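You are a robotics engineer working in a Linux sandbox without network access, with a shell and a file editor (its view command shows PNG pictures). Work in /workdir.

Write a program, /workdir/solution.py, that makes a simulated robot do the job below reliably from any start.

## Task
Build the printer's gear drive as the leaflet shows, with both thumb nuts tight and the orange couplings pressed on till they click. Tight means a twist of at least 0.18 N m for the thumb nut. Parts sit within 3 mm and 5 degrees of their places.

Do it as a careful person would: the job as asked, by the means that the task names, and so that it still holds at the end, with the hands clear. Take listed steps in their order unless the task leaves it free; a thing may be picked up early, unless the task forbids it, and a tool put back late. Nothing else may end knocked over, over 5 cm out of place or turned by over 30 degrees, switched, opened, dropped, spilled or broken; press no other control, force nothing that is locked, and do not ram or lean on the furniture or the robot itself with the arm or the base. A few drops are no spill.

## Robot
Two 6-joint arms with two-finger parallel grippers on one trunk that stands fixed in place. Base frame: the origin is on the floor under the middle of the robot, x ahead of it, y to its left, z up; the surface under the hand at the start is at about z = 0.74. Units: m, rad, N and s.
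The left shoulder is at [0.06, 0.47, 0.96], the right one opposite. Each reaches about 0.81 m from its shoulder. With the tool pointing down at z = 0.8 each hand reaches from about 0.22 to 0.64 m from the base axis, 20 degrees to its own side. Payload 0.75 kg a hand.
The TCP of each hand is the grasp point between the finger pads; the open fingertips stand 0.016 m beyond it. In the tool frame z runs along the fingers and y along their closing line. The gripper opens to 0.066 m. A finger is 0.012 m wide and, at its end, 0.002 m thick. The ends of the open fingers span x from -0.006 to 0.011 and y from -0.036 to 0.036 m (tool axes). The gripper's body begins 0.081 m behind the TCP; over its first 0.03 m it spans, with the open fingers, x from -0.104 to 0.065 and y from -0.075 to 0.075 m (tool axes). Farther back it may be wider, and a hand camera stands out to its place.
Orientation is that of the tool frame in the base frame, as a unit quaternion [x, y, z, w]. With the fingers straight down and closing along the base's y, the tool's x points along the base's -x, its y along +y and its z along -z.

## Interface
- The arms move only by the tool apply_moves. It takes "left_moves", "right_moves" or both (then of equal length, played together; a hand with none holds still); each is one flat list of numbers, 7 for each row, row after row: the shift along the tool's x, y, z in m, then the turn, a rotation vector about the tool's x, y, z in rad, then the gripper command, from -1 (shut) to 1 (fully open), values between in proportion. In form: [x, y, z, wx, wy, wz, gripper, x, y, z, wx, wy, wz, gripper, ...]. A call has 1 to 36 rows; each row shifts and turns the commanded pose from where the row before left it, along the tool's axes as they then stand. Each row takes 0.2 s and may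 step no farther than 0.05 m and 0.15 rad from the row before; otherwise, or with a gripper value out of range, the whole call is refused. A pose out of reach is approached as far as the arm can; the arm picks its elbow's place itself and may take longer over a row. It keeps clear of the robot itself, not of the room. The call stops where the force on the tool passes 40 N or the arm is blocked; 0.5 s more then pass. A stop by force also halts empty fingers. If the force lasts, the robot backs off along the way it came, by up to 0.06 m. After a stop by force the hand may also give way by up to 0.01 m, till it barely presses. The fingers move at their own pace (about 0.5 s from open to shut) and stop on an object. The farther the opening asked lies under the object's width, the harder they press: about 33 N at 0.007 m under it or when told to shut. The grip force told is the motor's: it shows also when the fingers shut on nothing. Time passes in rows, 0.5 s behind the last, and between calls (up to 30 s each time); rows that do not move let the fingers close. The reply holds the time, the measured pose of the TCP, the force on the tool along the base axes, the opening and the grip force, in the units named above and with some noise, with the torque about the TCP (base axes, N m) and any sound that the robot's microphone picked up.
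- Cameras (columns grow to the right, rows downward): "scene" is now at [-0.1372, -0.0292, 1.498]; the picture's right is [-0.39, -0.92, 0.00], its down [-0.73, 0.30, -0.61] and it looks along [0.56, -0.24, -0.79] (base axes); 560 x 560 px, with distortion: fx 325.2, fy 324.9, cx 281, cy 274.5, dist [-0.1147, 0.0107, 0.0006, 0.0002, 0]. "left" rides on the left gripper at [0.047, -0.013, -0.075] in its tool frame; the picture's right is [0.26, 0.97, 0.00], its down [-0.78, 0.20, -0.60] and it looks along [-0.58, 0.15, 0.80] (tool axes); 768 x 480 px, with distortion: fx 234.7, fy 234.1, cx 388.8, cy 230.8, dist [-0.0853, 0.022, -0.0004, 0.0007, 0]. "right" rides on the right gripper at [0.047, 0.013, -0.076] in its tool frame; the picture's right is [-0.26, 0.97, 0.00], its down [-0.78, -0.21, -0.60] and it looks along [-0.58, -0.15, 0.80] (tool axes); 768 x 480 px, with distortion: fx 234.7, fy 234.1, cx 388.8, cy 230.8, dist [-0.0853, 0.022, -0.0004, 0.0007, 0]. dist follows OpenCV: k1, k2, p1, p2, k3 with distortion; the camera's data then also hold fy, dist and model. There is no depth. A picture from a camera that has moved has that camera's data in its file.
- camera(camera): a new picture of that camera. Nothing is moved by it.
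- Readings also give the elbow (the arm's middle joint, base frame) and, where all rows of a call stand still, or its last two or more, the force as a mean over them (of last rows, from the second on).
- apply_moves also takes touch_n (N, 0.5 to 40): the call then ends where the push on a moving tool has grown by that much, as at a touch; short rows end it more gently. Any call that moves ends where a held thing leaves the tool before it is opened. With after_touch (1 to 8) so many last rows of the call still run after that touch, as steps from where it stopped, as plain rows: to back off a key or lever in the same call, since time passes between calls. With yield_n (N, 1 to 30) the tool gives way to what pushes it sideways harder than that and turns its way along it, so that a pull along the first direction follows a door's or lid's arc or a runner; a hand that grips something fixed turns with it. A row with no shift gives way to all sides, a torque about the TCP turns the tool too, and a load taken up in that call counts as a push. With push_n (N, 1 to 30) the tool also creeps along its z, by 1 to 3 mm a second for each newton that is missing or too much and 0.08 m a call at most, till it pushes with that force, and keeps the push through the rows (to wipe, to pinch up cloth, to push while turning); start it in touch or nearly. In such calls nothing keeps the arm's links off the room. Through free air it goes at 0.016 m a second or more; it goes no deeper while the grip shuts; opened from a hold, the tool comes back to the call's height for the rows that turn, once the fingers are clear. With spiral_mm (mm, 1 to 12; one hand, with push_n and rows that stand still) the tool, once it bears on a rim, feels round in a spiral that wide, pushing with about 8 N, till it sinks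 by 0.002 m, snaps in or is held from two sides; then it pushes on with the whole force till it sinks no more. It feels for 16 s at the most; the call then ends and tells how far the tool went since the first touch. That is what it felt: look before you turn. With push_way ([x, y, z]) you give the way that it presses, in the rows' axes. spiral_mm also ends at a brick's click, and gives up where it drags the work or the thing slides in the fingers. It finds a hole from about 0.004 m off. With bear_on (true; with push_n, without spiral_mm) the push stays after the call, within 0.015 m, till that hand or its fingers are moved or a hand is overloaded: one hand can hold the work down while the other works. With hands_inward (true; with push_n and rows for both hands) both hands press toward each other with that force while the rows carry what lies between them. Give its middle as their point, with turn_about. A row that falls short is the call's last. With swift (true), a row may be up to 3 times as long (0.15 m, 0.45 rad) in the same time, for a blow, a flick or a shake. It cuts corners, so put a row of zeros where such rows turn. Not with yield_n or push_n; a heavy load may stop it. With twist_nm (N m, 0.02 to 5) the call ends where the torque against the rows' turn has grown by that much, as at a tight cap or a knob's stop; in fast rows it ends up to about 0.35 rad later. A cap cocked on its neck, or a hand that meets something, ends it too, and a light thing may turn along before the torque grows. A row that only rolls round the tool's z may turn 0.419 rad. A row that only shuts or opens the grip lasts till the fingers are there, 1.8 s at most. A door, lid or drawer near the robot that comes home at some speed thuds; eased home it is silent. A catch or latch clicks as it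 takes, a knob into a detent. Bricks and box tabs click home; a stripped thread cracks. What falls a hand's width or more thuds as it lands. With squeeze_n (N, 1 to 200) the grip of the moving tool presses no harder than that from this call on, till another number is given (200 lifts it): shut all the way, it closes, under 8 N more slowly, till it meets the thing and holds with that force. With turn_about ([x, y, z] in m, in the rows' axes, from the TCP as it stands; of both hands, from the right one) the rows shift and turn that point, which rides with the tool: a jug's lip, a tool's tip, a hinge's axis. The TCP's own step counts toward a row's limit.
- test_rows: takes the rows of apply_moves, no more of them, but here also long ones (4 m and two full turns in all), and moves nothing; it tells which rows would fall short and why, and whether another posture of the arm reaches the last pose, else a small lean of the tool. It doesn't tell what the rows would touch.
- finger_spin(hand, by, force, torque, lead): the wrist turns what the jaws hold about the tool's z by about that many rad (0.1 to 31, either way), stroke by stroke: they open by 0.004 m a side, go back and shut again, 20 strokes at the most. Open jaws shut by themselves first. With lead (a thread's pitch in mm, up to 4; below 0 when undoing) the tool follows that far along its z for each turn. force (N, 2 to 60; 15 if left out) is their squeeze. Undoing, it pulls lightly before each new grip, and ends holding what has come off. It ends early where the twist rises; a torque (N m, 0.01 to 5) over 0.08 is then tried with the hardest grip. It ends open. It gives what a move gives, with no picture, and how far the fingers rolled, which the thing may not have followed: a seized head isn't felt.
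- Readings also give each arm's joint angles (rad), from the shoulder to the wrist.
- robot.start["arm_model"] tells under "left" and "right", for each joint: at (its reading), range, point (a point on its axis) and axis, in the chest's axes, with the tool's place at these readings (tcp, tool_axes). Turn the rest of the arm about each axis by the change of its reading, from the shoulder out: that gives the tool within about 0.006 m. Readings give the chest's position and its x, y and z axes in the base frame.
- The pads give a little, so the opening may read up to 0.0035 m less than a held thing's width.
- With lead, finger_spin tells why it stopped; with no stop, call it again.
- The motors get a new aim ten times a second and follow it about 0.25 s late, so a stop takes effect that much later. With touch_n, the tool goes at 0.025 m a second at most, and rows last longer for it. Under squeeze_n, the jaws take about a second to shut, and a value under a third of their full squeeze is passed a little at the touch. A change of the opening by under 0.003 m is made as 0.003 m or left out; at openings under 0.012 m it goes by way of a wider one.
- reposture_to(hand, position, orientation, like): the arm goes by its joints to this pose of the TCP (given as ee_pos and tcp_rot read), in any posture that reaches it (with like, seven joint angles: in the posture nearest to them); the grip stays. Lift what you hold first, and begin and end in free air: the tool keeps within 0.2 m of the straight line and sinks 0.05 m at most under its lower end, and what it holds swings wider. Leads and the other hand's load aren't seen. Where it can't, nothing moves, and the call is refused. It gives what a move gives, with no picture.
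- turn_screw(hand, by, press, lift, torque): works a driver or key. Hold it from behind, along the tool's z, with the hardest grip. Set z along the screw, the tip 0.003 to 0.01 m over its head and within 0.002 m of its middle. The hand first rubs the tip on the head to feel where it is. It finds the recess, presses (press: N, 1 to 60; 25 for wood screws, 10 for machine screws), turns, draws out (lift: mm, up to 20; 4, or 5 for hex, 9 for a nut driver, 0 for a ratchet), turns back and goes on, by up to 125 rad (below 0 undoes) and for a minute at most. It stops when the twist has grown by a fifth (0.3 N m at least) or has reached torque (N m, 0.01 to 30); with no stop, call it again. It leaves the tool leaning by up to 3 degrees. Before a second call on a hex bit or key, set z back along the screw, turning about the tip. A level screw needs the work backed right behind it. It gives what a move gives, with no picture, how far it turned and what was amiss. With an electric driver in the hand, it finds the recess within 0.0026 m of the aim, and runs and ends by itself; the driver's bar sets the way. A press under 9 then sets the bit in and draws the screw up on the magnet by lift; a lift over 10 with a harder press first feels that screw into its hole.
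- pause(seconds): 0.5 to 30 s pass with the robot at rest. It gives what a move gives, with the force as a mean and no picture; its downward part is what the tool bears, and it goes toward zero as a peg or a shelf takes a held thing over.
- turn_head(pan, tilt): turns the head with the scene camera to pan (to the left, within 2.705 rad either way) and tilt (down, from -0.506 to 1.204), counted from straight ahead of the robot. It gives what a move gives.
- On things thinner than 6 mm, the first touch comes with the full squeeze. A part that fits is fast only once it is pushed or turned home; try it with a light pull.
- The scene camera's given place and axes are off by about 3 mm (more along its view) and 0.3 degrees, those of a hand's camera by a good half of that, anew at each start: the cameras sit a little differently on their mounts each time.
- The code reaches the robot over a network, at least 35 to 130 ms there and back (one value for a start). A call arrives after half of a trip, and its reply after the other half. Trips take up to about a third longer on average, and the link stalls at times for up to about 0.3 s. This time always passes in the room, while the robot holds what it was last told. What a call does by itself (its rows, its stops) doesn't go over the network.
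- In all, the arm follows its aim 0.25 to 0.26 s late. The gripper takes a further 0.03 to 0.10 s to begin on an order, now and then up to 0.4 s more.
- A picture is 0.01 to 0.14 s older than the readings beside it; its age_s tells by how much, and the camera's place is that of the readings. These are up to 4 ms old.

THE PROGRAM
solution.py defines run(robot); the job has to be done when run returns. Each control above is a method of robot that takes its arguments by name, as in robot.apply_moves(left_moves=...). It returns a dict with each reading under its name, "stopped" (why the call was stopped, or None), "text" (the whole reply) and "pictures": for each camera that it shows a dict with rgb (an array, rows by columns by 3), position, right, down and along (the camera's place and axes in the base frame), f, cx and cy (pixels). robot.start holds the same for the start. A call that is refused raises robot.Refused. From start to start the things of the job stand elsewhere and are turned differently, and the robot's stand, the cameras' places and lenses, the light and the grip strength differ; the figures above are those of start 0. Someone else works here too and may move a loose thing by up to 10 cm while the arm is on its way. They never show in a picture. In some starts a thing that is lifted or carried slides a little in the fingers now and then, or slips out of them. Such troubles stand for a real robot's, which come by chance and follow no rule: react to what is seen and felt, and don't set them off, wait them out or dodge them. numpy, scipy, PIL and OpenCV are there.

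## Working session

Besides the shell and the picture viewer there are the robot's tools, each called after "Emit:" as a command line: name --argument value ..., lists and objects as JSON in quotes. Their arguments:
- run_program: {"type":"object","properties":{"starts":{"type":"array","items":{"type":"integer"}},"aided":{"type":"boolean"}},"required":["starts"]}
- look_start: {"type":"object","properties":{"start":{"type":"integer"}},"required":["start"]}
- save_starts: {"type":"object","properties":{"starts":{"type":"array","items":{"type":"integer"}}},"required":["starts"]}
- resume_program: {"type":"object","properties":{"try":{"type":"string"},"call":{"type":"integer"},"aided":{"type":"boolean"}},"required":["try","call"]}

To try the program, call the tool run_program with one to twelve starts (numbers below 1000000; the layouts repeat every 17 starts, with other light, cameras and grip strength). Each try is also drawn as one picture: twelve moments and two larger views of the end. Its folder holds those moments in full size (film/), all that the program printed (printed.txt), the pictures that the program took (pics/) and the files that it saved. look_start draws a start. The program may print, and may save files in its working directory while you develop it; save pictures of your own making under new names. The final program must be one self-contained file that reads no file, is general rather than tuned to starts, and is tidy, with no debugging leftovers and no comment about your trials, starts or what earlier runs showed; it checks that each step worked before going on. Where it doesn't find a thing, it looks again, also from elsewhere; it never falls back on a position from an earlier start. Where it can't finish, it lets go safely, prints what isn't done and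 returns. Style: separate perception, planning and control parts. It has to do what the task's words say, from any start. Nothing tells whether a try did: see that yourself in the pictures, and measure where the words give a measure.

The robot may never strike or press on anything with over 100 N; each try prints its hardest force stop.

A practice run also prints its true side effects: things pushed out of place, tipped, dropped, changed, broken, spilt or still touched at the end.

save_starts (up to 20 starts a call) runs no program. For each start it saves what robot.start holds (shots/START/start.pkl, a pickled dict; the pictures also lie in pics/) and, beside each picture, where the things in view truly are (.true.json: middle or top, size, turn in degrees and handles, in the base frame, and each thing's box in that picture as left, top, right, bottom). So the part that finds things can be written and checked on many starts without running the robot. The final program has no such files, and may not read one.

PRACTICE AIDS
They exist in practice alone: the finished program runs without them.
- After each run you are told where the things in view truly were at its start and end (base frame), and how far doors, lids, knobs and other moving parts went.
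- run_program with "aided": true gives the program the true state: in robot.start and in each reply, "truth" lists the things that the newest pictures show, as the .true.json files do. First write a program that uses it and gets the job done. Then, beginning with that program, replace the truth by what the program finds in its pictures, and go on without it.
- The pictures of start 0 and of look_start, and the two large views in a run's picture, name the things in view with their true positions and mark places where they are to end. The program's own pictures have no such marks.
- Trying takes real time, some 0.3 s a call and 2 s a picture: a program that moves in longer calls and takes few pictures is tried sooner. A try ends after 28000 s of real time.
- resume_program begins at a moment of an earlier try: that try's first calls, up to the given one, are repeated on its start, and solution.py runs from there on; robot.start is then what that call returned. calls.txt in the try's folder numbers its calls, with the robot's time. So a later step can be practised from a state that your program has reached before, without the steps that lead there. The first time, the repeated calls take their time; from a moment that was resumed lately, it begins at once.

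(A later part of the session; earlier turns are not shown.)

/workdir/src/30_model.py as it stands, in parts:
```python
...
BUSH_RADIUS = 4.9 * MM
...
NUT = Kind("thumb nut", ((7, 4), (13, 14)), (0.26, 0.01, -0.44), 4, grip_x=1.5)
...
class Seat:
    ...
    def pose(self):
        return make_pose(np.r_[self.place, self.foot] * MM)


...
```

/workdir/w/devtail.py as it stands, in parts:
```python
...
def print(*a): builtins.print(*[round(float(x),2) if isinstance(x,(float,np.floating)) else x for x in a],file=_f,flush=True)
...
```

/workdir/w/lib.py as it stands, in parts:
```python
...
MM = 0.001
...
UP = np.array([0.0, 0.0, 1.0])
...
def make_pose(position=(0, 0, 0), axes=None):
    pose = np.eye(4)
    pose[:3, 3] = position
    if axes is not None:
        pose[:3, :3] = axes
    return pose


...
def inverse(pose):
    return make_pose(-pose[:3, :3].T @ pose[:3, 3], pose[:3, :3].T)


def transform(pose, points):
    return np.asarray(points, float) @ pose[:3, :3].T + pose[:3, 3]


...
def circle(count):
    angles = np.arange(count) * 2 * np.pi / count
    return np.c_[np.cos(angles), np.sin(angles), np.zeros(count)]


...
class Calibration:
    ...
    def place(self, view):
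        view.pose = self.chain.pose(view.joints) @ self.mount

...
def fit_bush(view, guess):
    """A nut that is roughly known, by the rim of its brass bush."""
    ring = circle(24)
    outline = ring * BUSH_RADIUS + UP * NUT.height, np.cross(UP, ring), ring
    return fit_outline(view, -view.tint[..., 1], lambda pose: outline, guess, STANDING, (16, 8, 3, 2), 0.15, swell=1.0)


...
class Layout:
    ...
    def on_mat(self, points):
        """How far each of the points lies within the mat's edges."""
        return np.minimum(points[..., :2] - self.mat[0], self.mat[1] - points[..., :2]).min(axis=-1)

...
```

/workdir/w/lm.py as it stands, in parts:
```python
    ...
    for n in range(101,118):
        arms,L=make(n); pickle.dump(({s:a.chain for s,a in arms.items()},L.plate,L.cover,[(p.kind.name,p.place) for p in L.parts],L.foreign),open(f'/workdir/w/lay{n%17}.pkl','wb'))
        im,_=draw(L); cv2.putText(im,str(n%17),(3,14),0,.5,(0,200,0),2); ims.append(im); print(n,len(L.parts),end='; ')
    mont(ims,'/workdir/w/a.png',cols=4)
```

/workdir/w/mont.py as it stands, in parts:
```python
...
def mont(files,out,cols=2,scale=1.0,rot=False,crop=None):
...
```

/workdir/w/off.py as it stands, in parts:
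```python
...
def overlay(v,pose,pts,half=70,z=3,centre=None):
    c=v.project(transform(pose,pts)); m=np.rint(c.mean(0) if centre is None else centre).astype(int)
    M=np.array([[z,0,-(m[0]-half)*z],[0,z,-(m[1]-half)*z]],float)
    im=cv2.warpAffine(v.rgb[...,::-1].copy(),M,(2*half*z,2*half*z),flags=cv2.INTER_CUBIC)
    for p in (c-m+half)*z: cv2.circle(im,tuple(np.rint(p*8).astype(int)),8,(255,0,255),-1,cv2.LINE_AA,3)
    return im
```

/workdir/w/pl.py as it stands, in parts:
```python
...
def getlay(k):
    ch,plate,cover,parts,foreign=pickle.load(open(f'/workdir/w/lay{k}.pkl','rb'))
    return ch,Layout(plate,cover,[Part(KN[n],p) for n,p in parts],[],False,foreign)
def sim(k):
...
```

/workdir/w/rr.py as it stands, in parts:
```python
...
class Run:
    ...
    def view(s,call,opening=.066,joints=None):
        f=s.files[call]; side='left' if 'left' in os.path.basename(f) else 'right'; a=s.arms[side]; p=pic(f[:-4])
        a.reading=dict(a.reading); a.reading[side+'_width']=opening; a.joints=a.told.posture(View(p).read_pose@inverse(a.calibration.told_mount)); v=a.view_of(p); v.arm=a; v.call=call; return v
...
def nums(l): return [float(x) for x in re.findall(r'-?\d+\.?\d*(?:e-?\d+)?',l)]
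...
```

```bash
cd /workdir; cat src/85_steps.py; cat w/devtail.py w/build.py w/sum.py w/sv.py
```

```text
class Assembly(Bench):
    """The leaflet's steps."""

    ATTEMPTS = 6
    # Where a part is aimed at its pin, try after try, in mm in the plate's frame.
    AIMS = ((0, 0), (0, 0), (0, 0.8), (0, -0.8), (0.8, 0), (-0.8, 0))
    # The wrist's strokes on a nut, in rad either side of its middle.
    STROKE_START, STROKE_END, MOST_STROKES = 2.9, 2.5, 20
    FAST_PACE, SLOW_PACE = 0.41, 0.17
    HOLDING_DOWN, RUBBING = 8.0, 4.0
    # The twist is read with the wrist's friction in it, so this lies well over the 0.18 N m that are asked for.
    TIGHT_TWIST = 0.31

    def __init__(self, robot):
        super().__init__(robot)
        self.begun, self.stiff = set(), set()

    # ---- bringing the plate within reach

    def place_plate(self):
        """Slides the plate, if need be, to where the right hand gets at all of it."""
        plan = plan_slide(self.chains, self.layout)
        if plan is None:
            raise Trouble("there is no room to slide the plate within reach")
        lane, in_way = plan
        if not lane:
            return
        print(' slide', (lane[-1] - self.layout.plate)[:2, 3] / MM, [p.kind.name for p in in_way])  # dev
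        for part in in_way:
            self.bring_near(part, lane)
        for _ in range(3):
            self.slide_plate(lane[-1])
            miss = pose_error(lane[-1], self.layout.plate)
            print(' slid', miss / MM)  # dev
            in_reach = plate_in_reach(self.chains["right"], self.layout.plate, LEAST_SPARE_REACH)
            if in_reach and np.linalg.norm(miss[:2]) < 12 * MM:
                return
        raise Trouble("the plate did not follow the hand")

    def slide_plate(self, goal):
        arm = self.use("right")
        stance = handle_stance(arm.chain, self.layout)
        if stance is None:
            raise Trouble("the plate is out of reach")
        middle = np.r_[np.mean([seat.place for seat in HANDLE_SEATS], axis=0), 0] * MM
        arm.travel(raised(stance.on(HANDLE, transform(self.layout.plate, middle)), 45 * MM), rest=2,
                   opening=HANDLE.grip_width + APPROACH_PLAY)
        plate = self.locate_plate(arm.look())
        self.close_on(arm, HANDLE, stance.on(HANDLE, transform(plate, middle)))
        start = arm.pose
        end = goal @ inverse(self.layout.plate) @ start
        count = int(np.ceil(np.linalg.norm(pose_error(end, start)[:3]) / (12 * MM)))
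        for share in np.r_[1:count + 1, count] / count:
            arm.move(blend(start, end, share), step=6 * MM)
            print('   drag', pose_error(blend(start, end, share), arm.pose) / MM, arm.force, (arm.aim - arm.told.pose(arm.joints))[:3, 3] / MM)  # dev
        moved = arm.pose @ inverse(start) @ self.layout.plate
        self.layout.plate = level_pose(*moved[:2, 3], PLATE_Z, yaw_of(moved))
        arm.ease()
        arm.set_opening(HANDLE.grip_width + APPROACH_PLAY)
        arm.move(raised(arm.pose, 70 * MM), rest=2)
        self.locate_plate(arm.look(), roughly_known=True)

    # ---- round parts onto their pins

    def stance_at(self, seat):
        stance = seat_stance(self.chains["right"], self.layout, seat)
        if stance is None:
            raise Trouble(f"the place of the {seat.name} is out of reach")
        return stance

    def engage(self, seat, depth, least):
        """Threads the held part onto its pin, by that depth or at least the least one.

        Gives the frame of the pin's top, and the hand's heading."""
        hold, arm = self.hold, self.hold.arm
        heading = self.stance_at(seat).heading
        self.begun.add(seat)
        top = make_pose(np.r_[seat.place, seat.pin_top] * MM)
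        arm.travel(raised(hold.tool_at(self.layout.plate @ top, heading), 24 * MM))
        for number, aim in enumerate(self.AIMS):
            arm.move(raised(hold.tool_at(self.layout.plate @ top, heading), 14 * MM), rest=2)
            view = arm.look()
            self.check_hold(view)
            pin = self.locate_plate(view) @ top
            if number == 0 and least < 3 * MM:
                self.feel_length(pin, heading)
            aimed = pin @ make_pose(np.r_[aim, 0] * MM)
            arm.move(raised(hold.tool_at(aimed, heading), 8 * MM))
            reached = hold.lower(aimed, -depth)
            print('   engage', hold.offset_from(pin) / MM, arm.force)  # dev
            if reached < -least:
                return pin, heading
            dev_look(self, top)  # dev
            arm.ease()
            arm.move(raised(arm.pose, 14 * MM + depth))
        raise Trouble(f"the {seat.name} did not find its pin")

    def feel_length(self, pin, heading):
        """Finds how far the held part stands out of the fingers, by touching the pin with the face beside its bore.

        A picture only tells on which line of sight it lies."""
        hold, arm = self.hold, self.hold.arm
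        beside = shifted(pin, hand_axes(heading)[:, 1] * (BORE_RADIUS + hold.kind.stack[0][0]) / 2)
        arm.move(raised(hold.tool_at(beside, heading), 8 * MM))
        excess = hold.lower(beside, -7 * MM)
        print('   feel', hold.offset_from(beside) / MM, arm.force)  # dev
        if abs(excess) > 5 * MM:
            raise Trouble(f"the {hold.kind.name} did not touch its pin")
        sight = transform(hold.pose, UP * hold.kind.height / 2) - arm.calibration.mount[:3, 3]
        hold.pose = shifted(hold.pose, sight / sight[2] * excess)
        arm.ease()
        arm.move(raised(arm.pose, 12 * MM))

    def check_hold(self, view):
        hold = self.hold
        expected = inverse(hold.arm.calibration.mount) @ hold.pose
        fit = fit_held(view, hold.kind, expected)
        slip = np.linalg.norm(fit.pose[:3, 3] - expected[:3, 3])
        print('   hold', fit.inliers, fit.expected, (hold.arm.calibration.mount @ fit.pose - hold.pose)[:3, 3] / MM, hold.arm.opening / MM)  # dev
        if fit.support < 0.3 or slip > 0.8 * MM:
            raise Trouble(f"the {hold.kind.name} has slid in the fingers")

    def inspect(self, seat):
        """Looks at a seat from above. Gives the plate's pose as seen from there if a part is on the pin, else None."""
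        arm, kind = self.use("right"), seat.kind
        grip = self.stance_at(seat).on(kind, (self.layout.plate @ seat.pose)[:3, 3])
        for height in (30 * MM, 60 * MM):
            arm.travel(raised(grip, kind.height - kind.tip_height * MM + height), rest=2,
                       opening=kind.grip_width + APPROACH_PLAY)
            view = arm.look()
            plate = self.locate_plate(view)
            filled = seat_is_filled(view, plate, seat)
            if filled is not None:
                return plate if filled else None
        raise Trouble(f"the place of the {seat.name} cannot be seen")

    def left_on(self, seat):
        """Like inspect, for a step that is begun anew: its part may have stayed on the pin."""
        return self.inspect(seat) if seat in self.begun else None

    def confirm(self, seat):
        if self.inspect(seat) is None:
            raise Trouble(f"the {seat.name} is not on its pin")
        self.layout.filled.append(seat)

    def set_on_pin(self, seat):
        """A spacer or a gear: down its pin, turning it to and fro where its teeth meet others."""
        if self.left_on(seat) is not None:
            return self.confirm(seat)
        self.fetch(seat.kind)
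        hold, arm = self.hold, self.hold.arm
        pin, heading = self.engage(seat, 8 * MM, 4.5 * MM)
        bottom = (seat.foot - seat.pin_top) * MM
        for level in np.linspace(-8 * MM, bottom + 0.5 * MM, int(-bottom / (7 * MM)) + 1)[1:]:
            arm.move(raised(hold.tool_at(pin, heading), level), step=3 * MM)
            print('   down', level / MM, hold.offset_from(pin) / MM, arm.force)  # dev
            for turn in (0.12, -0.12, 0.25, -0.25, 0.12, -0.12):
                if hold.offset_from(pin)[2] < level + 2.5 * MM:
                    break
                arm.move(raised(hold.tool_at(pin, heading + turn), hold.offset_from(pin)[2] - MM))
                print('   mesh', turn, hold.offset_from(pin) / MM, arm.force, arm.twist)  # dev
            if hold.offset_from(pin)[2] > level + 2.5 * MM:
                raise Trouble(f"the {seat.name} does not go down its pin")
        self.let_go(RELEASE_PLAY)
        self.confirm(seat)

    # ---- the cover

    def put_on_cover(self):
        if not self.layout.covered:
            self.fetch_cover()
            self.lay_cover()
        for number in range(4):
            arm = self.use("right")
            grip = seated_grip(arm.chain, self.layout.plate)
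            arm.travel(arm.chain.within_reach(raised(grip, 75 * MM)), rest=2, opening=FULL_OPENING)
            view = arm.look()
            seat = self.locate_plate(view) @ COVER_SEAT
            miss = to_twist(inverse(seat) @ self.locate_cover(view, seat, 2 * MM, 0.02, (6, 3, 2, 2)))
            lift = miss[2] + abs(miss[4]) * STUDS[1][0] * MM
            if lift < (1.5 * MM if number < 3 else 3 * MM):
                return
            self.close_on(arm, COVER, seated_grip(arm.chain, raised(seat @ inverse(COVER_SEAT), miss[2])))
            self.hold = Hold(arm, COVER, inverse(arm.pose) @ seat, None)
            self.rub_cover_home(seat)
        raise Trouble("the cover does not lie on its spacers")

    def rub_cover_home(self, seat):
        """Presses the cover down while urging it to all sides, lest it stays on the pins' shoulders. Then lets go."""
        arm, middle = self.hold.arm, seat[:3, 3]
        arm.bear_down(middle, self.HOLDING_DOWN)
        print('   loaded', to_twist(inverse(seat) @ arm.pose @ self.hold.pose) / MM, arm.force)  # dev
        for way in circle(8)[[2, 0, 1, 3]] @ seat[:3, :3].T:
            arm.push(middle, self.RUBBING * way, -self.RUBBING * way, 0 * way)
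            print('   rubbed', to_twist(inverse(seat) @ arm.pose @ self.hold.pose) / MM, arm.force)  # dev
            if arm.force[2] < self.HOLDING_DOWN - 2:
                arm.bear_down(middle, self.HOLDING_DOWN)
        arm.ease()
        self.let_go(FULL_OPENING)

    def lay_cover(self):
        """Lowers the held cover over the pins, presses it down and lets go."""
        hold, arm = self.hold, self.hold.arm

        def over(plate, height, aside=0.0):
            return plate @ COVER_SEAT @ make_pose((0, aside, height)) @ inverse(hold.pose)

        camera_side = np.sign((inverse(hold.pose) @ arm.calibration.mount)[1, 3])
        for _ in range(3):
            arm.travel(over(self.layout.plate, 30 * MM, -camera_side * 50 * MM), rest=2)
            view = arm.look()
            self.check_cover_hold(view)
            plate = self.locate_plate(view)
            arm.move(over(plate, 24 * MM), step=0.02, rest=2)
            view = arm.look()
            self.check_cover_hold(view)
            dev_plate(self, view, plate)  # dev
            seat = plate @ COVER_SEAT
            for height in np.array([19, 17, 16, 15]) * MM:
                arm.move(over(plate, height))
                print('   over', to_twist(inverse(seat) @ arm.pose @ hold.pose) / MM)  # dev
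                if height < 18 * MM and np.linalg.norm(hold.offset_from(seat)[:2]) < 0.6 * MM:
                    break
            if all(self.work_cover_down(seat, level * MM) for level in (6, 0)):
                break
            dev_look(self, COVER_SEAT)  # dev
            arm.move(raised(arm.pose, 30 * MM), step=0.01)
        else:
            raise Trouble("the cover did not find the pins")
        self.layout.covered, hold.refuge = True, None
        self.rub_cover_home(seat)

    def work_cover_down(self, seat, level):
        """Lowers the cover to that height over its seat, rubbing it about where it stands on a pin."""
        hold, arm = self.hold, self.hold.arm
        rubs = [(0, 0, 0), (0, 2, 0), (0, -2, 0), (2, 0, 0), (-2, 0, 0), (0, 0, 1), (0, 0, -1),
                (2, 2, 0), (-2, -2, 0), (2, -2, 0), (-2, 2, 0)]
        for number, (x, y, yaw) in enumerate(rubs):
            height = hold.offset_from(seat)[2] - 0.5 * MM if number else level
            arm.move(seat @ level_pose(x * MM, y * MM, height, yaw * DEG) @ inverse(hold.pose), step=3 * MM)
            print('   lower', level / MM, to_twist(inverse(seat) @ arm.pose @ hold.pose) / MM, arm.force)  # dev
            if hold.offset_from(seat)[2] < level + 3 * MM:
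                return True
        return False

    # ---- the thumb nuts

    def screw_on_next(self):
        """The left nut comes first: the plate turns a little with the last twist, and that takes its left end away."""
        seats = [seat for seat in NUT_SEATS if seat not in self.layout.filled]
        self.screw_on(max(seats, key=lambda seat: (self.layout.plate @ seat.pose)[1, 3]))

    def screw_on(self, seat):
        """Starts a nut on its stud, and runs it down with strokes of the wrist till it is tight."""
        arm, plate = self.use("right"), self.left_on(seat)
        if plate is None:
            self.fetch(NUT)
            stud, _ = self.engage(seat, 5 * MM, 1.5 * MM)
            self.hold.refuge = None
            rest = raised(stud, (seat.foot - seat.pin_top) * MM)
            to_go = self.hold.offset_from(rest)[2]
        else:
            rest, to_go = plate @ seat.pose, 2 * MM
            self.close_on(arm, NUT, self.stance_at(seat).on(NUT, rest[:3, 3] + UP * to_go))
            self.hold = Hold(arm, NUT, inverse(arm.pose) @ raised(rest, to_go), None)
            arm.ease()
        for stroke in range(self.MOST_STROKES):
            begin, pace = arm.joints[5], self.FAST_PACE if to_go > 2.5 * MM else self.SLOW_PACE
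            resisted = arm.roll(self.STROKE_END - begin, pace, THREAD_PITCH, twist_nm=0.1)
            to_go = max(to_go - (arm.joints[5] - begin) / (2 * np.pi) * THREAD_PITCH, 0)
            print('   stroke', to_go / MM, self.hold.offset_from(rest) / MM, arm.force, arm.twist, arm.opening / MM, bool(resisted))  # dev
            if resisted or stroke == 0:
                arm.ease()
            self.wind_back()
            if resisted:
                rest = raised(self.locate_nut(raised(rest, to_go)), -to_go)
                self.regrip_nut(raised(rest, to_go), PAD_MIDDLE_X)
                if self.nip_nut():
                    break
                self.wind_back()
            self.regrip_nut(raised(rest, to_go), NUT.grip_x)
        else:
            raise Trouble(f"the {seat.name} did not become tight")
        if to_go > 3 * MM:
            raise Trouble(f"the {seat.name} did not run down its thread")
        self.let_go(APPROACH_PLAY)
        self.confirm(seat)

    def wind_back(self):
        arm = self.hold.arm
        arm.set_opening(NUT.grip_width + APPROACH_PLAY)
        arm.roll(-self.STROKE_START - arm.joints[5])

    def locate_nut(self, guess):
        """The frame of the nut between the open fingers. The light plate wanders while the nut is run down."""
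        view = self.hold.arm.look()
        fit = fit_bush(view, inverse(view.pose) @ guess)
        print('   bush', fit.inliers, fit.expected, (view.pose @ fit.pose - guess)[:3, 3] / MM)  # dev
        if fit.support < 0.5:
            raise Trouble("the nut is not on its stud")
        return view.pose @ fit.pose

    def regrip_nut(self, nut, grip_x):
        """Shuts the fingers on the nut that stands at that frame, with its axis at that x of the tool, in mm."""
        arm = self.hold.arm
        held = np.array([grip_x * MM, 0, FINGERTIP_Z + (NUT.tip_height + 1) * MM])
        for share in ((1, 1, 0.7), (1, 1, 0)):
            miss = nut[:3, 3] - transform(arm.pose, held)
            print('   regrip', miss / MM)  # dev
            if np.abs(miss * share).max() > MM:
                arm.nudge(miss * share)
        dev_nut(self, nut)  # dev
        arm.set_opening(0)
        self.hold.pose = inverse(arm.pose) @ nut
        if abs(arm.opening + PAD_GIVE - NUT.grip_width) > 4 * MM:
            raise Trouble("the nut came off its stud")

    def nip_nut(self):
        """Turns on in small steps while the twist lasts, holding the light plate down. Tells if the nut is tight."""
        arm, twists, tight = self.hold.arm, [], False
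        while not tight and len(twists) < 16 and (len(twists) < 5 or max(twists[-2:]) > 0.15):
            arm.roll(0.035)
            twists.append(arm.twist)
            print('   nip', arm.joints[5], arm.twist, arm.opening / MM, arm.force)  # dev
            tight = sum(twists[-4:]) / 4 > self.TIGHT_TWIST
            if arm.opening + PAD_GIVE < NUT.grip_width - 2.5 * MM:
                break
            if twists[-1] > 0.15 and arm.force[2] < self.HOLDING_DOWN:
                arm.push(arm.pose[:3, 3], -4 * UP)
        arm.ease()
        return tight

    # ---- the couplings

    def press_on(self, seat):
        """Presses a coupling onto its shaft till it clicks. One that is too stiff for the grip is pressed from above."""
        arm, plate = self.use("right"), self.left_on(seat)
        if plate is None:
            self.fetch(COUPLING)
            shaft, _ = self.engage(seat, 5 * MM, 1.3 * MM)
            if self.press_till_click(shaft[:3, 3], 26):
                self.let_go(RELEASE_PLAY)
                return self.confirm(seat)
            if seat not in self.stiff:
                self.stiff.add(seat)
                raise Trouble(f"the {seat.name} did not click")
            self.let_go(RELEASE_PLAY)
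            plate = self.inspect(seat)
            if plate is None:
                raise Trouble(f"the {seat.name} is not on its shaft")
        top = raised(plate @ seat.pose, COUPLING.height)
        arm.move(raised(self.stance_at(seat).on(COUPLING, top[:3, 3]), 12 * MM), opening=0, rest=3)
        arm.lower(np.array([COUPLING.grip_x * MM, 0, FINGERTIP_Z]), top, 0)
        clicked = self.press_till_click(top[:3, 3], 34)
        arm.move(raised(arm.pose, 20 * MM))
        if not clicked:
            raise Trouble(f"the {seat.name} did not click")
        self.confirm(seat)

    def press_till_click(self, point, most_force):
        arm, clicked = self.arms["right"], False
        for _ in range(14):
            arm.push(point, -3.5 * UP)
            print('   press', (arm.pose[:3, 3] - point) / MM, arm.force, arm.heard)  # dev
            clicked = "snap" in arm.heard or "click" in arm.heard
            if clicked or arm.force[2] > most_force:
                break
        arm.ease()
        return clicked

    # ---- the whole

    def attempt(self, name, step, *arguments):
        """Runs a step. After trouble it frees the hands, looks the table over again and begins the step anew."""
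        self.just_mapped = False
        for number in range(self.ATTEMPTS):
            try:
                if number or self.layout is None:
                    self.free_hands()
                    self.survey()
                    dev_layout(self)  # dev
                print(name, self.arms['right'].reading['clock'])  # dev
                return step(*arguments)
            except Trouble as trouble:
                print(f"{name}: {trouble}")
                print("TROUBLE", self.arms["right"].reading["clock"])  # dev
        raise Trouble(f"{name} failed {self.ATTEMPTS} times")

    def withdraw(self):
        """Lets go of everything and takes both hands clear of the work."""
        for action in [self.free_hands] + [arm.park for arm in self.arms.values()]:
            try:
                action()
            except Trouble as trouble:
                print(f"clearing the hands: {trouble}")

    def steps(self):
        return ([("bringing the plate within reach", self.place_plate)]
                + [(seat.name, self.set_on_pin, seat) for seat in PINNED_SEATS]
                + [("cover", self.put_on_cover)]
                + [("left thumb nut", self.screw_on_next), ("right thumb nut", self.screw_on_next)]
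                + [(seat.name, self.press_on, seat) for seat in COUPLING_SEATS])


def run(robot):
    assembly = Assembly(robot)
    steps = assembly.steps()
    steps = dev_resume(assembly, robot, steps)  # dev
    try:
        while steps:
            dev_mark(assembly, steps)  # dev
            assembly.attempt(*steps[0])
            del steps[0]
    except Trouble as trouble:
        print(f"Stopped: {trouble}. Not done: {'; '.join(step[0] for step in steps)}.")
    assembly.withdraw()
    dev_mark(assembly, steps)  # dev
import pickle, builtins, time, traceback, base64, zlib
np.set_printoptions(precision=2,suppress=True,linewidth=200)
_f=open('out.txt','w'); _calls=[0]; _marks={}
def print(*a): builtins.print(*[round(float(x),2) if isinstance(x,(float,np.floating)) else x for x in a],file=_f,flush=True)
class _Counted:
    def __init__(self,robot): self._r=robot; self.start=robot.start; self.Refused=robot.Refused
    def __getattr__(self,name):
        f=getattr(self._r,name)
        def call(**k):
            _calls[0]+=1; r=f(**k)
            if name=='camera': print('   #',_calls[0])
            if r.get('heard'): print('   HEARD',_calls[0],r.get('heard'))
            return r
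        return call
def dev_layout(a):
    L=a.layout; print('layout',L.plate[:2,3]/MM,yaw_of(L.plate)/DEG,'cover',None if L.cover is None else (L.cover[:2,3]/MM,round(yaw_of(L.cover)/DEG,1)),len(L.parts),'parts, least weight',min([p.weight for p in L.parts]+[9]),'mat',L.mat.ravel())
def dev_state(a,steps):
    L=a.layout
    arms={s:dict(aim=m.aim,lead=m.lead,sag=m.sag,grip=m.grip,cal={k:getattr(m.calibration,k) for k in('told_mount','finger_mount','values','prior','posterior')}) for s,m in a.arms.items()}
    return dict(call=_calls[0],done=len(a.steps())-len(steps),arms=arms,layout=L and dict(plate=L.plate,cover=L.cover,parts=[(p.kind.name,p.place) for p in L.parts],filled=[s.name for s in L.filled],covered=L.covered,mat=L.mat,foreign=L.foreign.astype(np.float16)))
def dev_mark(a,steps):
    _marks[_calls[0]]=pickle.dumps(dev_state(a,steps)); pickle.dump(_marks,open('marks.pkl','wb')); print('MARK',_calls[0])
def dev_resume(a,robot,steps):
    for m in a.arms.values(): m.robot=_Counted(robot)
    pass
    if not RESUME: return steps[:LAST]
    st=pickle.loads(zlib.decompress(base64.b64decode(RESUME))); _calls[0]=st['call']
    for s,m in a.arms.items():
        d=st['arms'][s]; m.aim,m.lead,m.sag,m.grip=d['aim'],d['lead'],d['sag'],d['grip']
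        for k,v in d['cal'].items(): setattr(m.calibration,k,v)
        m.calibration.adopt(m.calibration.values)
    d=st['layout']; KN={k.name:k for k in KINDS}; SN={s.name:s for s in ALL_SEATS}
    a.layout=Layout(d['plate'],d['cover'],[Part(KN[n],p) for n,p in d['parts']],[SN[n] for n in d['filled']],d['covered'],d.get('mat',np.array([[.245,-.82],[.85,.38]])),d['foreign'].astype(float))
    return steps[st['done']:LAST]
_run=run
def run(robot):
    if RESUME:
        p=robot.start['pictures']; q=p.get('right') or p.get('left'); p.setdefault('left',q); p.setdefault('right',q)
    try: _run(robot)
    except Exception: print(traceback.format_exc())

def dev_look(a,top):
    h=a.hold; v=h.arm.look(); keep=a.layout.plate
    try:
        if h.kind is COVER:
            p=h.pose; a.check_cover_hold(v); h.pose=p; return
        pl=a.locate_plate(v); f=fit_held(v,h.kind,inverse(h.arm.calibration.mount)@h.pose)
        print('   devlook',f.inliers,f.expected,(inverse(pl@top)@v.pose@f.pose)[:3,3]/MM,h.offset_from(pl@top)/MM)
    except Trouble as t: print('   devlook',t)
    a.layout.plate=keep
def dev_plate(a,v,plate):
    f=fit_plate(v,inverse(v.pose)@plate,spread_information([.001,.001,.0005],[.003,.003,.005]),(4,3,2,2),a.clutter(v))
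    print('   devplate',f.inliers,f.expected,to_twist(inverse(plate)@v.pose@f.pose)/MM)

DEV_FORCE=0
def dev_nut(a,nut):
    arm=a.hold.arm; v=arm.look(); f=fit_bush(v,inverse(v.pose)@nut)
    print('   devnut',f.inliers,f.expected,(v.pose@f.pose-nut)[:3,3]/MM,(arm.calibration.mount@f.pose)[:3,3]/MM)
"""build.py final | build.py [resume=RUN:CALL] [last=N] [extra files]"""
import glob,sys,pickle,base64,zlib,re
text='\n\n\n'.join(open(f).read().strip('\n') for f in sorted(glob.glob('/workdir/src/*.py')))+'\n'
clean=''.join(l for l in text.splitlines(True) if not l.rstrip().endswith('# dev'))
open('/workdir/w/lib.py','w').write(clean); open('/workdir/w/libd.py','w').write(text)
opt=dict(a.split('=') for a in sys.argv[1:] if '=' in a); files=[a for a in sys.argv[1:] if a.endswith('.py')]
if 'final' in sys.argv: out=clean
else:
    blob=''
    if 'resume' in opt:
        r,c=opt['resume'].split(':'); blob=base64.b64encode(zlib.compress(pickle.load(open(f'/workdir/runs/{r}/marks.pkl','rb'))[int(c)])).decode()
    out=text+f'\n\nRESUME={blob!r}\nLAST={opt.get("last",None)}\n'+open('/workdir/w/devtail.py').read()+''.join('\n\n'+open(f).read() for f in files)
open('/workdir/solution.py','w').write(out); compile(out,'solution.py','exec')
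import sys,glob,re
for d in sorted(glob.glob(f'/workdir/runs/{sys.argv[1]}_*')):
    try: L=open(d+'/out.txt').read().split('\n')
    except Exception: L=open(d+'/printed.txt').read().split('\n')
    call='0'; out=[]
    for i,l in enumerate(L):
        if l.startswith('   #'): call=l.split()[1]
        if (re.match(r'^[a-zA-Z].*: ',l) or 'Error' in l) or ('HEARD' in l and 'snap' not in l): out.append(f'  @{call} L{i+1} '+l.strip()[:170])
    print(d.split('/')[-1], 'snaps',sum('HEARD' in l and 'snap' in l for l in L), [l for l in L if l.startswith('MARK')][-1:]); 
    if out: print('\n'.join(out))
import sys; sys.path.insert(0,'/workdir/w')
from off import *
import time
TR=pickle.load(open('/workdir/w/truths.pkl','rb'))
def load(n):
    d=glob.glob(f'/workdir/runs/01[56]_start{n}')[0]; start,log=pickle.load(open(d+'/log.pkl','rb'))
    r=R(); r.start=start; arms={s:Arm(r,s) for s in('right','left')}; views={'left':[],'right':[]}
    for s,rd,c in log: arms[s]._take(rd); views[s].append(arms[s].view_of(c['pictures'][s]))
    return arms,views
def tpose(n,name,z): t=[t for t in TR[n%17] if t['name']==name][0]; return level_pose(*t['centre'][:2],z,t['yaw']*DEG)
def d3(P,Q): return np.r_[(P-Q)[:2,3]*1e3,wrap(yaw_of(P)-yaw_of(Q))/DEG] if P is not None else None
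def process(n,verbose=True):
    t0=time.time(); arms,views=load(n); plates=[]; tp=tpose(n,'drive plate',PLATE_Z); out=[]
    for s in('right','left'):
        c=arms[s].calibration; k=len(SURVEY[s])
        c.finger_mount,sup=locate_fingers(views[s],c.told_mount,arms[s].opening); c.adopt(c.values)
        plates.append(calibrate(c,views[s][k:]+views[s][:k]))
    allv=views['right']+views['left']
    plate=turned_to_mark(allv,plates[0],PINION); out.append(('plate',d3(plate,tp).round(1),d3(plates[1],tp)[:2].round(1)))
    cover=find_sheet(allv,COVER_HALF,TABLE_Z+.002,sheet_distance(plate,PLATE_HALF,GRID)<.005); cover=turned_to_mark(allv,cover,COVER_LABEL); out.append(('cover',d3(cover,tpose(n,'gear cover',0)).round(0)))
    solids=[sheet_solid(plate,PLATE_HALF,-.034,0),sheet_solid(plate,np.array([.118,.025]),0,.042),sheet_solid(cover,COVER_HALF,-.002,.007)]
    S=[sight_parts(v,solids) for v in allv]; parts=merge_sightings(sum(S,[])); used=set(); err=[]; W=[]
    for t in TR[n%17]:
        if t['name'] in NAME:
            m=[p for p in parts if np.linalg.norm(p.place-t['centre'][:2])<.02 and p.kind is NAME[t['name']]]
            if m: used.add(m[0]); err.append(np.linalg.norm(m[0].place-t['centre'][:2])*1e3); W.append(m[0].weight)
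            else: out.append(('MISSED',t['name'],t['centre']))
    out.append(('err',np.round([np.median(err),max(err)],1),'w',np.round(sorted(W)[:2],2),'extra',[(p.kind.name,p.place.round(2),round(p.weight,2)) for p in parts if p not in used]))
    if verbose: print(n,*out,round(time.time()-t0,1))
    return arms,views,allv,plate,cover,parts,S
if __name__=='__main__':
    for n in map(int,sys.argv[1:]):
        try: process(n)
        except Exception as e: import traceback; traceback.print_exc(); print(n,'FAIL')
```

```bash
cd /workdir/w; sed -i 's/for p in L.parts\],L.foreign),open/for p in L.parts],L.mat,L.foreign),open/; s/print(n,len(L.parts),end=/print(n%17,len(L.parts),L.mat.ravel().round(3),end=/' lm.py; sed -i 's/ch,plate,cover,parts,foreign=pickle/ch,plate,cover,parts,mat,foreign=pickle/; s/\[\],False,foreign)/[],False,mat,foreign)/' pl.py; cat pc.py; cat off.py rr.py t6.py t7.py ed.py; time python3 lm.py
```

```text
from pl import *
from multiprocessing import Pool
def one(k):
    rng=np.random.default_rng(k); ch,L=getlay(k); r=plan_slide(ch,L)
    if r and r[0]:
        for p in r[1]:
            T=plan_transfer(ch,L,p,r[0]); p.place=T.spot[:2]
        L.plate=r[0][-1]
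    L.parts=[p for p in L.parts if p.kind in(NUT,COUPLING)]; L.filled=list(PINNED_SEATS); c0=L.cover; out=[]
    area=box_corners(np.linspace(-1,1,22)*COVER_HALF[0],np.linspace(-1,1,6)*COVER_HALF[1],(0,))
    for i in range(12):
        for _ in range(100):
            a=rng.uniform(0,6.3); c=c0 if i==0 else shifted(c0,rng.uniform(.04,.1)*np.array([np.cos(a),np.sin(a),0]))@level_pose(0,0,0,rng.uniform(-.3,.3))
            if i==0 or replace(L,cover=None).clearance(transform(c,area)).min()>.005: break
        else: continue
        L.cover=c; t=time.time()
        if fitting_grip(ch['right'],L,c): out.append('.'); continue
        T=plan_cover_transfer(ch,L)
        out.append(f'!!{c[:2,3]}' if T is None else f'{T[0][0]}{T[1].lean/DEG:.0f}/{np.linalg.norm((T[2]-c)[:3,3])/MM:.0f}/{time.time()-t:.0f}s')
    return f'{k} {c0[:2,3]} '+' '.join(out)
with Pool(8) as P:
    for l in P.map(one,range(17)): print(l)
import sys,pickle,glob,json,os; sys.path.insert(0,'/workdir/w')
from libd import *
from mont import mont
np.set_printoptions(precision=2,suppress=True,linewidth=200)
class R: pass
def arm_for(start,side='right'):
    r=R(); r.start=pickle.load(open(f'/workdir/shots/{start%17}/start.pkl','rb')); return Arm(r,side)
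def pic(path):
    j=json.load(open(path+'.json')); j['rgb']=cv2.imread(path+'.png')[...,::-1]; return j
def rectify(v,pose,x0,x1,y0,y1,z=0,res=0.0002):
    "pose: object in camera frame"
    X,Y=np.meshgrid(np.arange(x0,x1,res),np.arange(y1,y0,-res))
    uv=v.project(transform(pose,np.stack([X,Y,X*0+z],-1))).astype(np.float32)
    return cv2.remap(v.rgb[...,::-1].copy(),uv[...,0],uv[...,1],cv2.INTER_CUBIC)
def calib(run,start,skip=(),n=6,xy=None):
    a=arm_for(start); files=sorted(glob.glob(f'/workdir/runs/{run}/pics/*_right.png'))[1:]
    views=[]
    for f in files:
        v=a.view_of(pic(f[:-4])); v.name=os.path.basename(f)[:3]; a.joints=v.joints; views.append(v)
    m,sup=locate_fingers(views[:12],a.calibration.told_mount,0.0659); a.calibration.mount=a.calibration.finger_mount=m
    print('mount',(m[:3,3]-a.calibration.told_mount[:3,3])*1e3,sup)
    plate=level_pose(*xy[:2],PLATE_Z,xy[2]*DEG)
    for i,v in enumerate(views[:n]):
        if i in skip: continue
        a.calibration.place(v)
        f=fit_plate(v,inverse(v.pose)@plate,spread_information(.05,.3),(30,15,8,4,2,2) if i==0 else (12,6,3,2,2)); v.fit=f
        plate=a.calibration.learn(v,f,plate,[.02,.02,.1]); a.calibration.place(v)
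        print('cal',v.name,f.inliers,f.expected,a.calibration.offsets/DEG,plate[:2,3]*1e3,round(yaw_of(plate)/DEG,2),to_twist(inverse(v.pose@f.pose)@plate)*1e3)
    for v in views: a.calibration.place(v)
    print(a.calibration.spread/DEG, to_twist(inverse(m)@a.calibration.mount)*1e3)
    return a,views,plate
def side_view(v,pose,xy,half,z0,z1,res=.0001,grid=.005):
    "pose: frame in camera; vertical plane through xy facing the camera"
    c=inverse(pose)[:3,3]; d=np.r_[c[:2]-xy,0]; el=np.degrees(np.arctan2(c[2]-(z0+z1)/2,np.linalg.norm(d))); dist=np.linalg.norm(c-np.r_[xy,(z0+z1)/2]); s=np.cross(UP,unit(d))
    U,Z=np.meshgrid(np.arange(-half,half,res),np.arange(z1,z0,-res))
    uv=v.project(transform(pose,np.r_[xy,0]+U[...,None]*s+Z[...,None]*UP))
    im=cv2.remap(v.rgb[...,::-1].copy(),uv[...,0].astype(np.float32),uv[...,1].astype(np.float32),cv2.INTER_CUBIC)
    bad=v.blocked(uv).mean()
    for z in np.arange(np.ceil(z0/grid)*grid,z1,grid):
        r=int(round((z1-z)/res)); cv2.line(im,(0,r),(12 if round(z/grid)%2 else 24,r),(0,0,255),1); cv2.line(im,(im.shape[1]-12,r),(im.shape[1],r),(0,0,255),1)
    for u in np.arange(-np.floor(half/grid)*grid,half,grid):
        k=int(round((u+half)/res)); cv2.line(im,(k,0),(k,14 if abs(u)<1e-6 else 7),(0,0,255),1); cv2.line(im,(k,im.shape[0]-(14 if abs(u)<1e-6 else 7)),(k,im.shape[0]),(0,0,255),1)
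    cv2.putText(im,'%.0f'%el,(2,30),0,.5,(255,0,0),1)
    return im,el,dist,bad
NAME={'black drum gear':BLACK,'tall blue gear':BLUE,'red double gear':RED,'yellow idler gear':YELLOW,'brass spacer':SPACER,'drive coupling':COUPLING,'thumb nut':NUT,'white double gear':WHITE,'green fuser gear':GREEN}
def overlay(v,pose,pts,half=70,z=3,centre=None):
    c=v.project(transform(pose,pts)); m=np.rint(c.mean(0) if centre is None else centre).astype(int)
    M=np.array([[z,0,-(m[0]-half)*z],[0,z,-(m[1]-half)*z]],float)
    im=cv2.warpAffine(v.rgb[...,::-1].copy(),M,(2*half*z,2*half*z),flags=cv2.INTER_CUBIC)
    for p in (c-m+half)*z: cv2.circle(im,tuple(np.rint(p*8).astype(int)),8,(255,0,255),-1,cv2.LINE_AA,3)
    return im
import sys,re; sys.path.insert(0,'/workdir/w')
from off import *
KN={k.name:k for k in KINDS}; SN={s.name:s for s in ALL_SEATS}
class Run:
    def __init__(s,name):
        s.d=f'/workdir/runs/{name}'; s.marks={k:pickle.loads(v) for k,v in pickle.load(open(s.d+'/marks.pkl','rb')).items()}; s.n=int(name.split('start')[1])
        s.lines=open(s.d+'/out.txt').read().split('\n'); st=s.marks[max(s.marks)]; s.arms={}
        fs=sorted([f for f in glob.glob(s.d+'/pics/*.png') if not os.path.basename(f).startswith('000')],key=lambda f:int(os.path.basename(f).split('_')[0])); cs=[int(l.split()[1]) for l in s.lines if l.startswith('   #')]; s.files=dict(zip(cs[::-1],fs[::-1]))
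        for side in('left','right'):
            a=arm_for(s.n,side)
            for k,v in st['arms'][side]['cal'].items(): setattr(a.calibration,k,v)
            a.calibration.adopt(a.calibration.values); s.arms[side]=a
    def view(s,call,opening=.066,joints=None):
        f=s.files[call]; side='left' if 'left' in os.path.basename(f) else 'right'; a=s.arms[side]; p=pic(f[:-4])
        a.reading=dict(a.reading); a.reading[side+'_width']=opening; a.joints=a.told.posture(View(p).read_pose@inverse(a.calibration.told_mount)); v=a.view_of(p); v.arm=a; v.call=call; return v
    def plate(s,call):
        k=min([m for m in s.marks if m>=call]+[max(s.marks)]); return s.marks[k]['layout']['plate']
def nums(l): return [float(x) for x in re.findall(r'-?\d+\.?\d*(?:e-?\d+)?',l)]
def picks(r):
    out=[]
    for i,l in enumerate(r.lines):
        if l.startswith(' pick'):
            blk=[]
            for m in r.lines[i+1:]:
                if not m.startswith('  '): break
                blk.append(m)
            kind=[k for k in KINDS if k.name in l][0]; out.append((l.split()[1],kind,np.array(nums(l)[:2])*MM,[int(m.split()[1]) for m in blk if m.startswith('   #')],blk))
    return out
from rr import *
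def crop(r,c,x0=250,x1=520,y0=150,y1=400,z=2):
    im=cv2.imread(r.files[c])[y0:y1,x0:x1]; im=cv2.resize(im,None,fx=z,fy=z,interpolation=cv2.INTER_CUBIC); cv2.putText(im,f'{r.n}:{c}',(4,18),0,.6,(0,0,255),2); return im
if __name__=='__main__':
    ims=[]
    for a in sys.argv[2:]:
        n,cs=a.split(':'); r=Run(n)
        ims+=[crop(r,int(c)) for c in cs.split(',')]
    k=3; ims+=[ims[0]*0]*(-len(ims)%k)
    cv2.imwrite(sys.argv[1],np.vstack([np.hstack(ims[i:i+k]) for i in range(0,len(ims),k)]))
from rr import *
ims=[]
for a in sys.argv[2:]:
    n,cs=a.split(':'); r=Run(n)
    for c in cs.split(','):
        im=cv2.imread(r.files[int(c)]); cv2.putText(im,f'{r.n}:{c}',(4,18),0,.6,(0,0,255),2); ims.append(im)
k=2; ims+=[ims[0]*0]*(-len(ims)%k)
cv2.imwrite(sys.argv[1],np.vstack([np.hstack(ims[i:i+k]) for i in range(0,len(ims),k)]))
def sub(f,a,b):
    f='/workdir/src/'+f; s=open(f).read(); assert s.count(a)==1,(f,a,s.count(a)); open(f,'w').write(s.replace(a,b))
def between(f,a,b,new):
    f='/workdir/src/'+f; s=open(f).read(); assert s.count(a)==1,(f,a,s.count(a)); i=s.index(a); j=s.index(b,i) if b else len(s); open(f,'w').write(s[:i]+new+s[j:])
16 13 [ 0.24 -0.78  0.73  0.42]; 0 13 [ 0.19 -0.82  0.69  0.37]; 1 13 [ 0.24 -0.83  0.7   0.37]; 2 13 [ 0.24 -0.78  0.73  0.42]; 3 13 [ 0.24 -0.73  0.71  0.47]; 4 13 [ 0.24 -0.78  0.68  0.42]; 5 13 [ 0.24 -0.78  0.72  0.42]; 6 13 [ 0.19 -0.73  0.68  0.47]; 7 13 [ 0.24 -0.68  0.72  0.48]; 8 13 [ 0.24 -0.78  0.72  0.42]; 9 13 [ 0.15 -0.68  0.6   0.48]; 10 13 [ 0.24 -0.78  0.7   0.42]; 11 13 [ 0.24 -0.78  0.7   0.42]; 12 13 [ 0.24 -0.78  0.68  0.42]; 13 13 [ 0.19 -0.83  0.7   0.37]; 14 13 [ 0.24 -0.78  0.74  0.42]; 15 13 [ 0.24 -0.72  0.72  0.47]; 
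real	0m53.075s
user	0m52.666s
sys	0m0.476s
```

```bash
cd /workdir/w; python3 - <<'E'
from pl import *
for k in range(17):
    ch,L=getlay(k); d=[L.on_mat(p.place) for p in L.parts]; print(k,round(min(d)*1e3),[round(x,3) for x in L.parts[int(np.argmin(d))].place],round(max(p.place[0] for p in L.parts),3),end=' | ')
E
time python3 pl.py; time python3 pc.py
```

```text
0 52 [np.float64(0.244), np.float64(-0.285)] 0.586 | 1 50 [np.float64(0.29), np.float64(-0.517)] 0.567 | 2 35 [np.float64(0.279), np.float64(-0.16)] 0.666 | 3 43 [np.float64(0.287), np.float64(0.227)] 0.633 | 4 47 [np.float64(0.629), np.float64(-0.07)] 0.629 | 5 51 [np.float64(0.295), np.float64(-0.047)] 0.619 | 6 70 [np.float64(0.262), np.float64(-0.388)] 0.546 | 7 54 [np.float64(0.294), np.float64(0.263)] 0.617 | 8 69 [np.float64(0.309), np.float64(0.09)] 0.635 | 9 37 [np.float64(0.185), np.float64(0.056)] 0.515 | 10 41 [np.float64(0.285), np.float64(-0.482)] 0.596 | 11 57 [np.float64(0.297), np.float64(-0.408)] 0.632 | 12 62 [np.float64(0.622), np.float64(-0.306)] 0.622 | 13 82 [np.float64(0.274), np.float64(-0.392)] 0.505 | 14 29 [np.float64(0.273), np.float64(0.061)] 0.622 | 15 61 [np.float64(0.301), np.float64(-0.342)] 0.606 | 16 51 [np.float64(0.291), np.float64(0.218)] 0.604 | 0 brass:l0/15 white:l0/43 yello:l0/56 green:r8/37 thumb:l0/84  7.2
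1 yello:r0/17 SLIDE[ -1. -10.] brass:r8/30 white:l0/94 yello:r28/23 green:l0/48 orang:r15/57  6.4
2 brass:r0/34 black:r0/37 SLIDE[ -2. -11.] brass:l0/22 white:l15/43 yello:l0/90 thumb:l42/42 orang:r8/80  6.2
3 red g:r0/30 SLIDE[-6. -6.] brass:r15/37 brass:l0/14 white:r22/46 yello:r8/41 yello:l8/33 green:l8/73 thumb:l0/90 orang:l0/37  12.7
4 red g:r0/24 SLIDE[-1. -5.] brass:r22/14 brass:l0/65 white:l32/34 yello:l0/51 green:l15/88 black:r15/14 thumb:r32/13 orang:l0/158  7.6
5 SLIDE[ -3. -15.] brass:l0/44 white:l32/49 yello:l0/24 thumb:l0/29 orang:l8/122  6.1
6 brass:l15/14 blue :r15/36 white:l0/52 yello:l0/98 green:r8/43 thumb:r8/9 orang:l0/57  9.0
7 SLIDE[-6. -6.] brass:l0/27 white:l8/47 yello:l0/52 green:r32/21 thumb:r22/25 thumb:l0/99 orang:l0/80  8.7
8 SLIDE[-2. -2.] brass:r8/27 white:l8/38 yello:l0/90 green:r8/33 thumb:r8/41 orang:l0/105  8.1
9 SLIDE[-4. -3.] white:l0/49 yello:l15/31 green:l0/49 thumb:r39/6 orang:l0/80  8.1
10 red g:r0/48 black:r0/48 SLIDE[ -4. -10.] brass:r15/19 white:r22/31 yello:l0/55 thumb:l0/100 orang:r28/82  7.2
11 blue :r0/42 yello:r0/17 SLIDE[-3. -6.] brass:l0/16 white:r15/50 yello:r15/33 green:r8/19 thumb:l8/73 orang:r39/14  9.1
12 brass:r0/17 red g:r0/19 black:r0/38 SLIDE[ -2. -12.] brass:l8/48 white:l15/68 yello:l0/47 green:l0/28 thumb:l36/52 orang:l0/120  8.7
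13 brass:l0/24 white:l0/43 yello:l0/90  5.6
14 red g:r0/22 SLIDE[-2. -5.] brass:r22/20 brass:r22/42 white:l0/62 yello:l28/63 green:l0/36 thumb:l0/72  7.2
15 yello:r0/15 orang:r0/14 SLIDE[ -2. -10.] brass:l0/76 white:l0/45 yello:l0/44 green:r28/16 thumb:l15/77 orang:l0/155  7.8
16 brass:l22/15 white:l0/58 yello:r15/27 green:r28/18 thumb:r8/73 orang:l0/41  7.8
0 [ 0.32 -0.26] . . . . . . . r0/15/1s . . . .
1 [ 0.4  -0.23] . . . r0/22/0s . . . . . . . r0/26/1s
2 [ 0.37 -0.17] . . . . . . . . . . . .
3 [ 0.31 -0.09] . . . r0/64/1s r0/74/1s . . . r0/51/1s . . r0/27/1s
4 [ 0.34 -0.18] . r0/44/1s . . . . . . . . . .
5 [ 0.42 -0.11] . . . . . . . . . . . .
6 [ 0.27 -0.12] . r0/34/1s . l15/38/1s . . . !![ 0.2  -0.09] . r36/44/1s . r0/26/1s
7 [ 0.32 -0.02] . . . r0/71/1s . l0/124/1s . . . r0/17/1s r0/28/0s .
8 [ 0.32 -0.15] . . . . . . . . . . . .
9 [ 0.24 -0.14] r0/149/1s r39/88/1s !![ 0.28 -0.16] !![ 0.2  -0.14] r0/112/1s !![ 0.28 -0.16] !![ 0.19 -0.19] r0/134/1s !![ 0.18 -0.09] !![ 0.22 -0.1 ] !![ 0.19 -0.18] r0/79/0s
10 [ 0.38 -0.22] . . . . . . . . . . . .
11 [ 0.32 -0.11] . r0/53/1s . . . . !![ 0.23 -0.14] r0/41/1s . . . .
12 [ 0.34 -0.12] . r0/30/1s . . r0/49/1s . . . . . r0/42/1s r0/71/1s
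13 [ 0.25 -0.2 ] r0/18/1s . r22/40/1s !![ 0.17 -0.16] !![ 0.21 -0.2 ] !![ 0.2 -0.2] . . !![ 0.17 -0.22] !![ 0.21 -0.21] r15/47/1s !![ 0.22 -0.25]
14 [ 0.36 -0.21] . . . . . . . . . r0/12/0s . .
15 [ 0.34 -0.14] . . . . . . r0/92/0s . . . . .
16 [ 0.32 -0.17] . . . . . . . r0/41/0s . . . .
real	2m13.959s
user	2m13.828s
sys	0m0.047s

real	0m56.117s
user	1m50.953s
sys	0m0.155s
```

```bash
cd /workdir/w; grep -n -B1 -A0 "devnut" ../runs/023_start308/out.txt | head -30; grep -h "devnut" ../runs/023_start30[1245]/out.txt | head -30; ls ../runs | tail -20
```

```text
380-   # 502
381:   devnut 24 24 [ 0.43 -0.54  0.  ] [ 2.52  1.18 17.44]
--
385-   # 508
386:   devnut 24 24 [-2.33  1.03 -0.  ] [-0.88  0.69 18.24]
--
390-   # 513
391:   devnut 24 24 [-3.59  1.64 -0.  ] [-2.01 -0.44 19.39]
--
395-   # 518
396:   devnut 24 24 [-1.97  0.65 -0.  ] [-0.42  0.8  19.67]
--
400-   # 523
401:   devnut 24 24 [-1.83  0.51 -0.  ] [-0.77  0.96 19.85]
--
405-   # 528
406:   devnut 21 24 [-1.52  0.84 -0.  ] [-0.88 -0.04 20.37]
--
410-   # 534
411:   devnut 19 24 [-1.55  0.83 -0.  ] [-0.8   0.96 21.19]
--
464-   # 611
465:   devnut 24 24 [ 0.16  0.11 -0.  ] [ 2.46  0.31 17.67]
--
469-   # 617
470:   devnut 1 24 [ 2.83 -1.48  0.  ] [ 3.87  3.49 18.77]
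--
474-   # 623
475:   devnut 4 24 [ 2.94 -0.46 -0.  ] [ 3.84  2.15 19.77]
--
   devnut 24 24 [ 0.55 -0.27  0.  ] [ 3.29  1.08 20.1 ]
   devnut 24 24 [-2.8   0.57 -0.  ] [-0.5  -0.68 19.94]
   devnut 24 24 [-2.89  0.16  0.  ] [-1.27 -0.03 20.19]
   devnut 24 24 [-2.54  0.34  0.  ] [-1.3  -0.25 20.24]
   devnut 21 24 [-2.34  0.31  0.  ] [-1.06 -0.49 19.76]
   devnut 21 24 [-2.81  0.05  0.  ] [-1.26 -0.95 20.42]
   devnut 24 24 [-2.62  0.14  0.  ] [ 0.76 -0.68 19.95]
   devnut 24 24 [-0.85 -0.3  -0.  ] [ 1.01  0.58 15.25]
   devnut 24 24 [-2.22  0.46 -0.  ] [-0.37 -0.21 16.11]
   devnut 24 24 [-2.81  0.84 -0.  ] [-0.86  0.51 18.09]
   devnut 24 24 [-2.16 -0.03 -0.  ] [-1.44  0.45 19.18]
   devnut 24 24 [-3.58  0.39 -0.  ] [-2.26  1.29 20.73]
   devnut 24 24 [-0.43 -0.26 -0.  ] [ 2.79  0.24 17.73]
   devnut 6 24 [ 2.34 -0.54  0.  ] [ 4.53  0.19 18.89]
   devnut 24 24 [-2.61 -0.1  -0.  ] [-0.49 -0.91 19.71]
   devnut 22 24 [-3.26 -0.35 -0.  ] [-1.45 -0.76 20.88]
   devnut 24 24 [-3.21 -0.45 -0.  ] [-0.39 -0.06 21.06]
   devnut 22 24 [-3.46 -0.43 -0.  ] [-0.51 -1.34 21.45]
   devnut 19 24 [-3.33 -0.77 -0.  ] [-0.35  0.68 21.82]
   devnut 24 24 [-0.06 -0.08  0.  ] [ 4.9  -0.85 18.78]
   devnut 24 24 [-4.58  0.15  0.  ] [-1.58 -2.65 18.92]
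   devnut 24 24 [-4.22 -0.4   0.  ] [-1.24 -0.75 19.76]
   devnut 24 24 [-3.01 -0.25  0.  ] [-0.62 -0.93 18.95]
   devnut 24 24 [-4.17 -0.42  0.  ] [-0.86 -1.09 19.94]
   devnut 24 24 [-3.74 -0.83  0.  ] [-0.23 -1.54 19.8 ]
   devnut 23 24 [-3.54 -1.02  0.  ] [-0.13 -0.42 20.67]
   devnut 24 24 [-0.93  0.33  0.  ] [-0.27  0.02 22.72]
   devnut 24 24 [-0.58  0.38  0.  ] [ 1.13  0.28 20.48]
   devnut 24 24 [-1.36  0.6   0.  ] [-0.17 -0.43 19.27]
   devnut 24 24 [-1.48  0.36  0.  ] [ 0.47  0.3  18.99]
022_start200
022_start207
022_start212
022_start213
022_start215
022_start216
023_start300
023_start301
023_start302
023_start303
023_start304
023_start305
023_start306
023_start307
023_start308
023_start309
023_start310
023_start311
024_start303
025_start303
```

```bash
cd /workdir/w; cat > t8.py <<'E'
from rr import *
ims=[]; res=[]
for name in sys.argv[1:]:
    r=Run(name)
    for i,l in enumerate(r.lines):
        if l.startswith('   devnut'):
            c=int(r.lines[i-1].split()[1]); v=r.view(c,.044); n=nums(l); tool=v.pose@inverse(v.arm.calibration.mount)
            g=make_pose(transform(tool,np.array([1.5,0,n[-1]])*MM)); f=fit_bush(v,inverse(v.pose)@g); p=(v.arm.calibration.mount@f.pose)[:3,3]/MM
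            res.append((f.inliers,f.expected,n[0],*(p-n[-3:])[:2]))
            if f.support<.8 or n[0]<12 or len(res)%9==0:
                im=overlay(v,f.pose,circle(24)*BUSH_RADIUS+UP*NUT.height,40,3); cv2.putText(im,f'{r.n}:{c} {f.inliers}/{f.expected}',(2,14),0,.5,(0,0,255),1); ims.append(im)
R_=np.array(res); print(len(R_),np.percentile(R_[:,0]/R_[:,1],[0,5,20,50])); g=R_[:,2]>=18; print(R_[g,3:].mean(0),R_[g,3:].std(0))
mont(ims[:24],'a.png',cols=6)
E
python3 t8.py 023_start301 023_start302 023_start303 023_start304 023_start305 023_start307 023_start308 023_start310 023_start311
```

```text
121 [0. 1. 1. 1.]
[-0.05 -0.06] [0.05 0.13]
```

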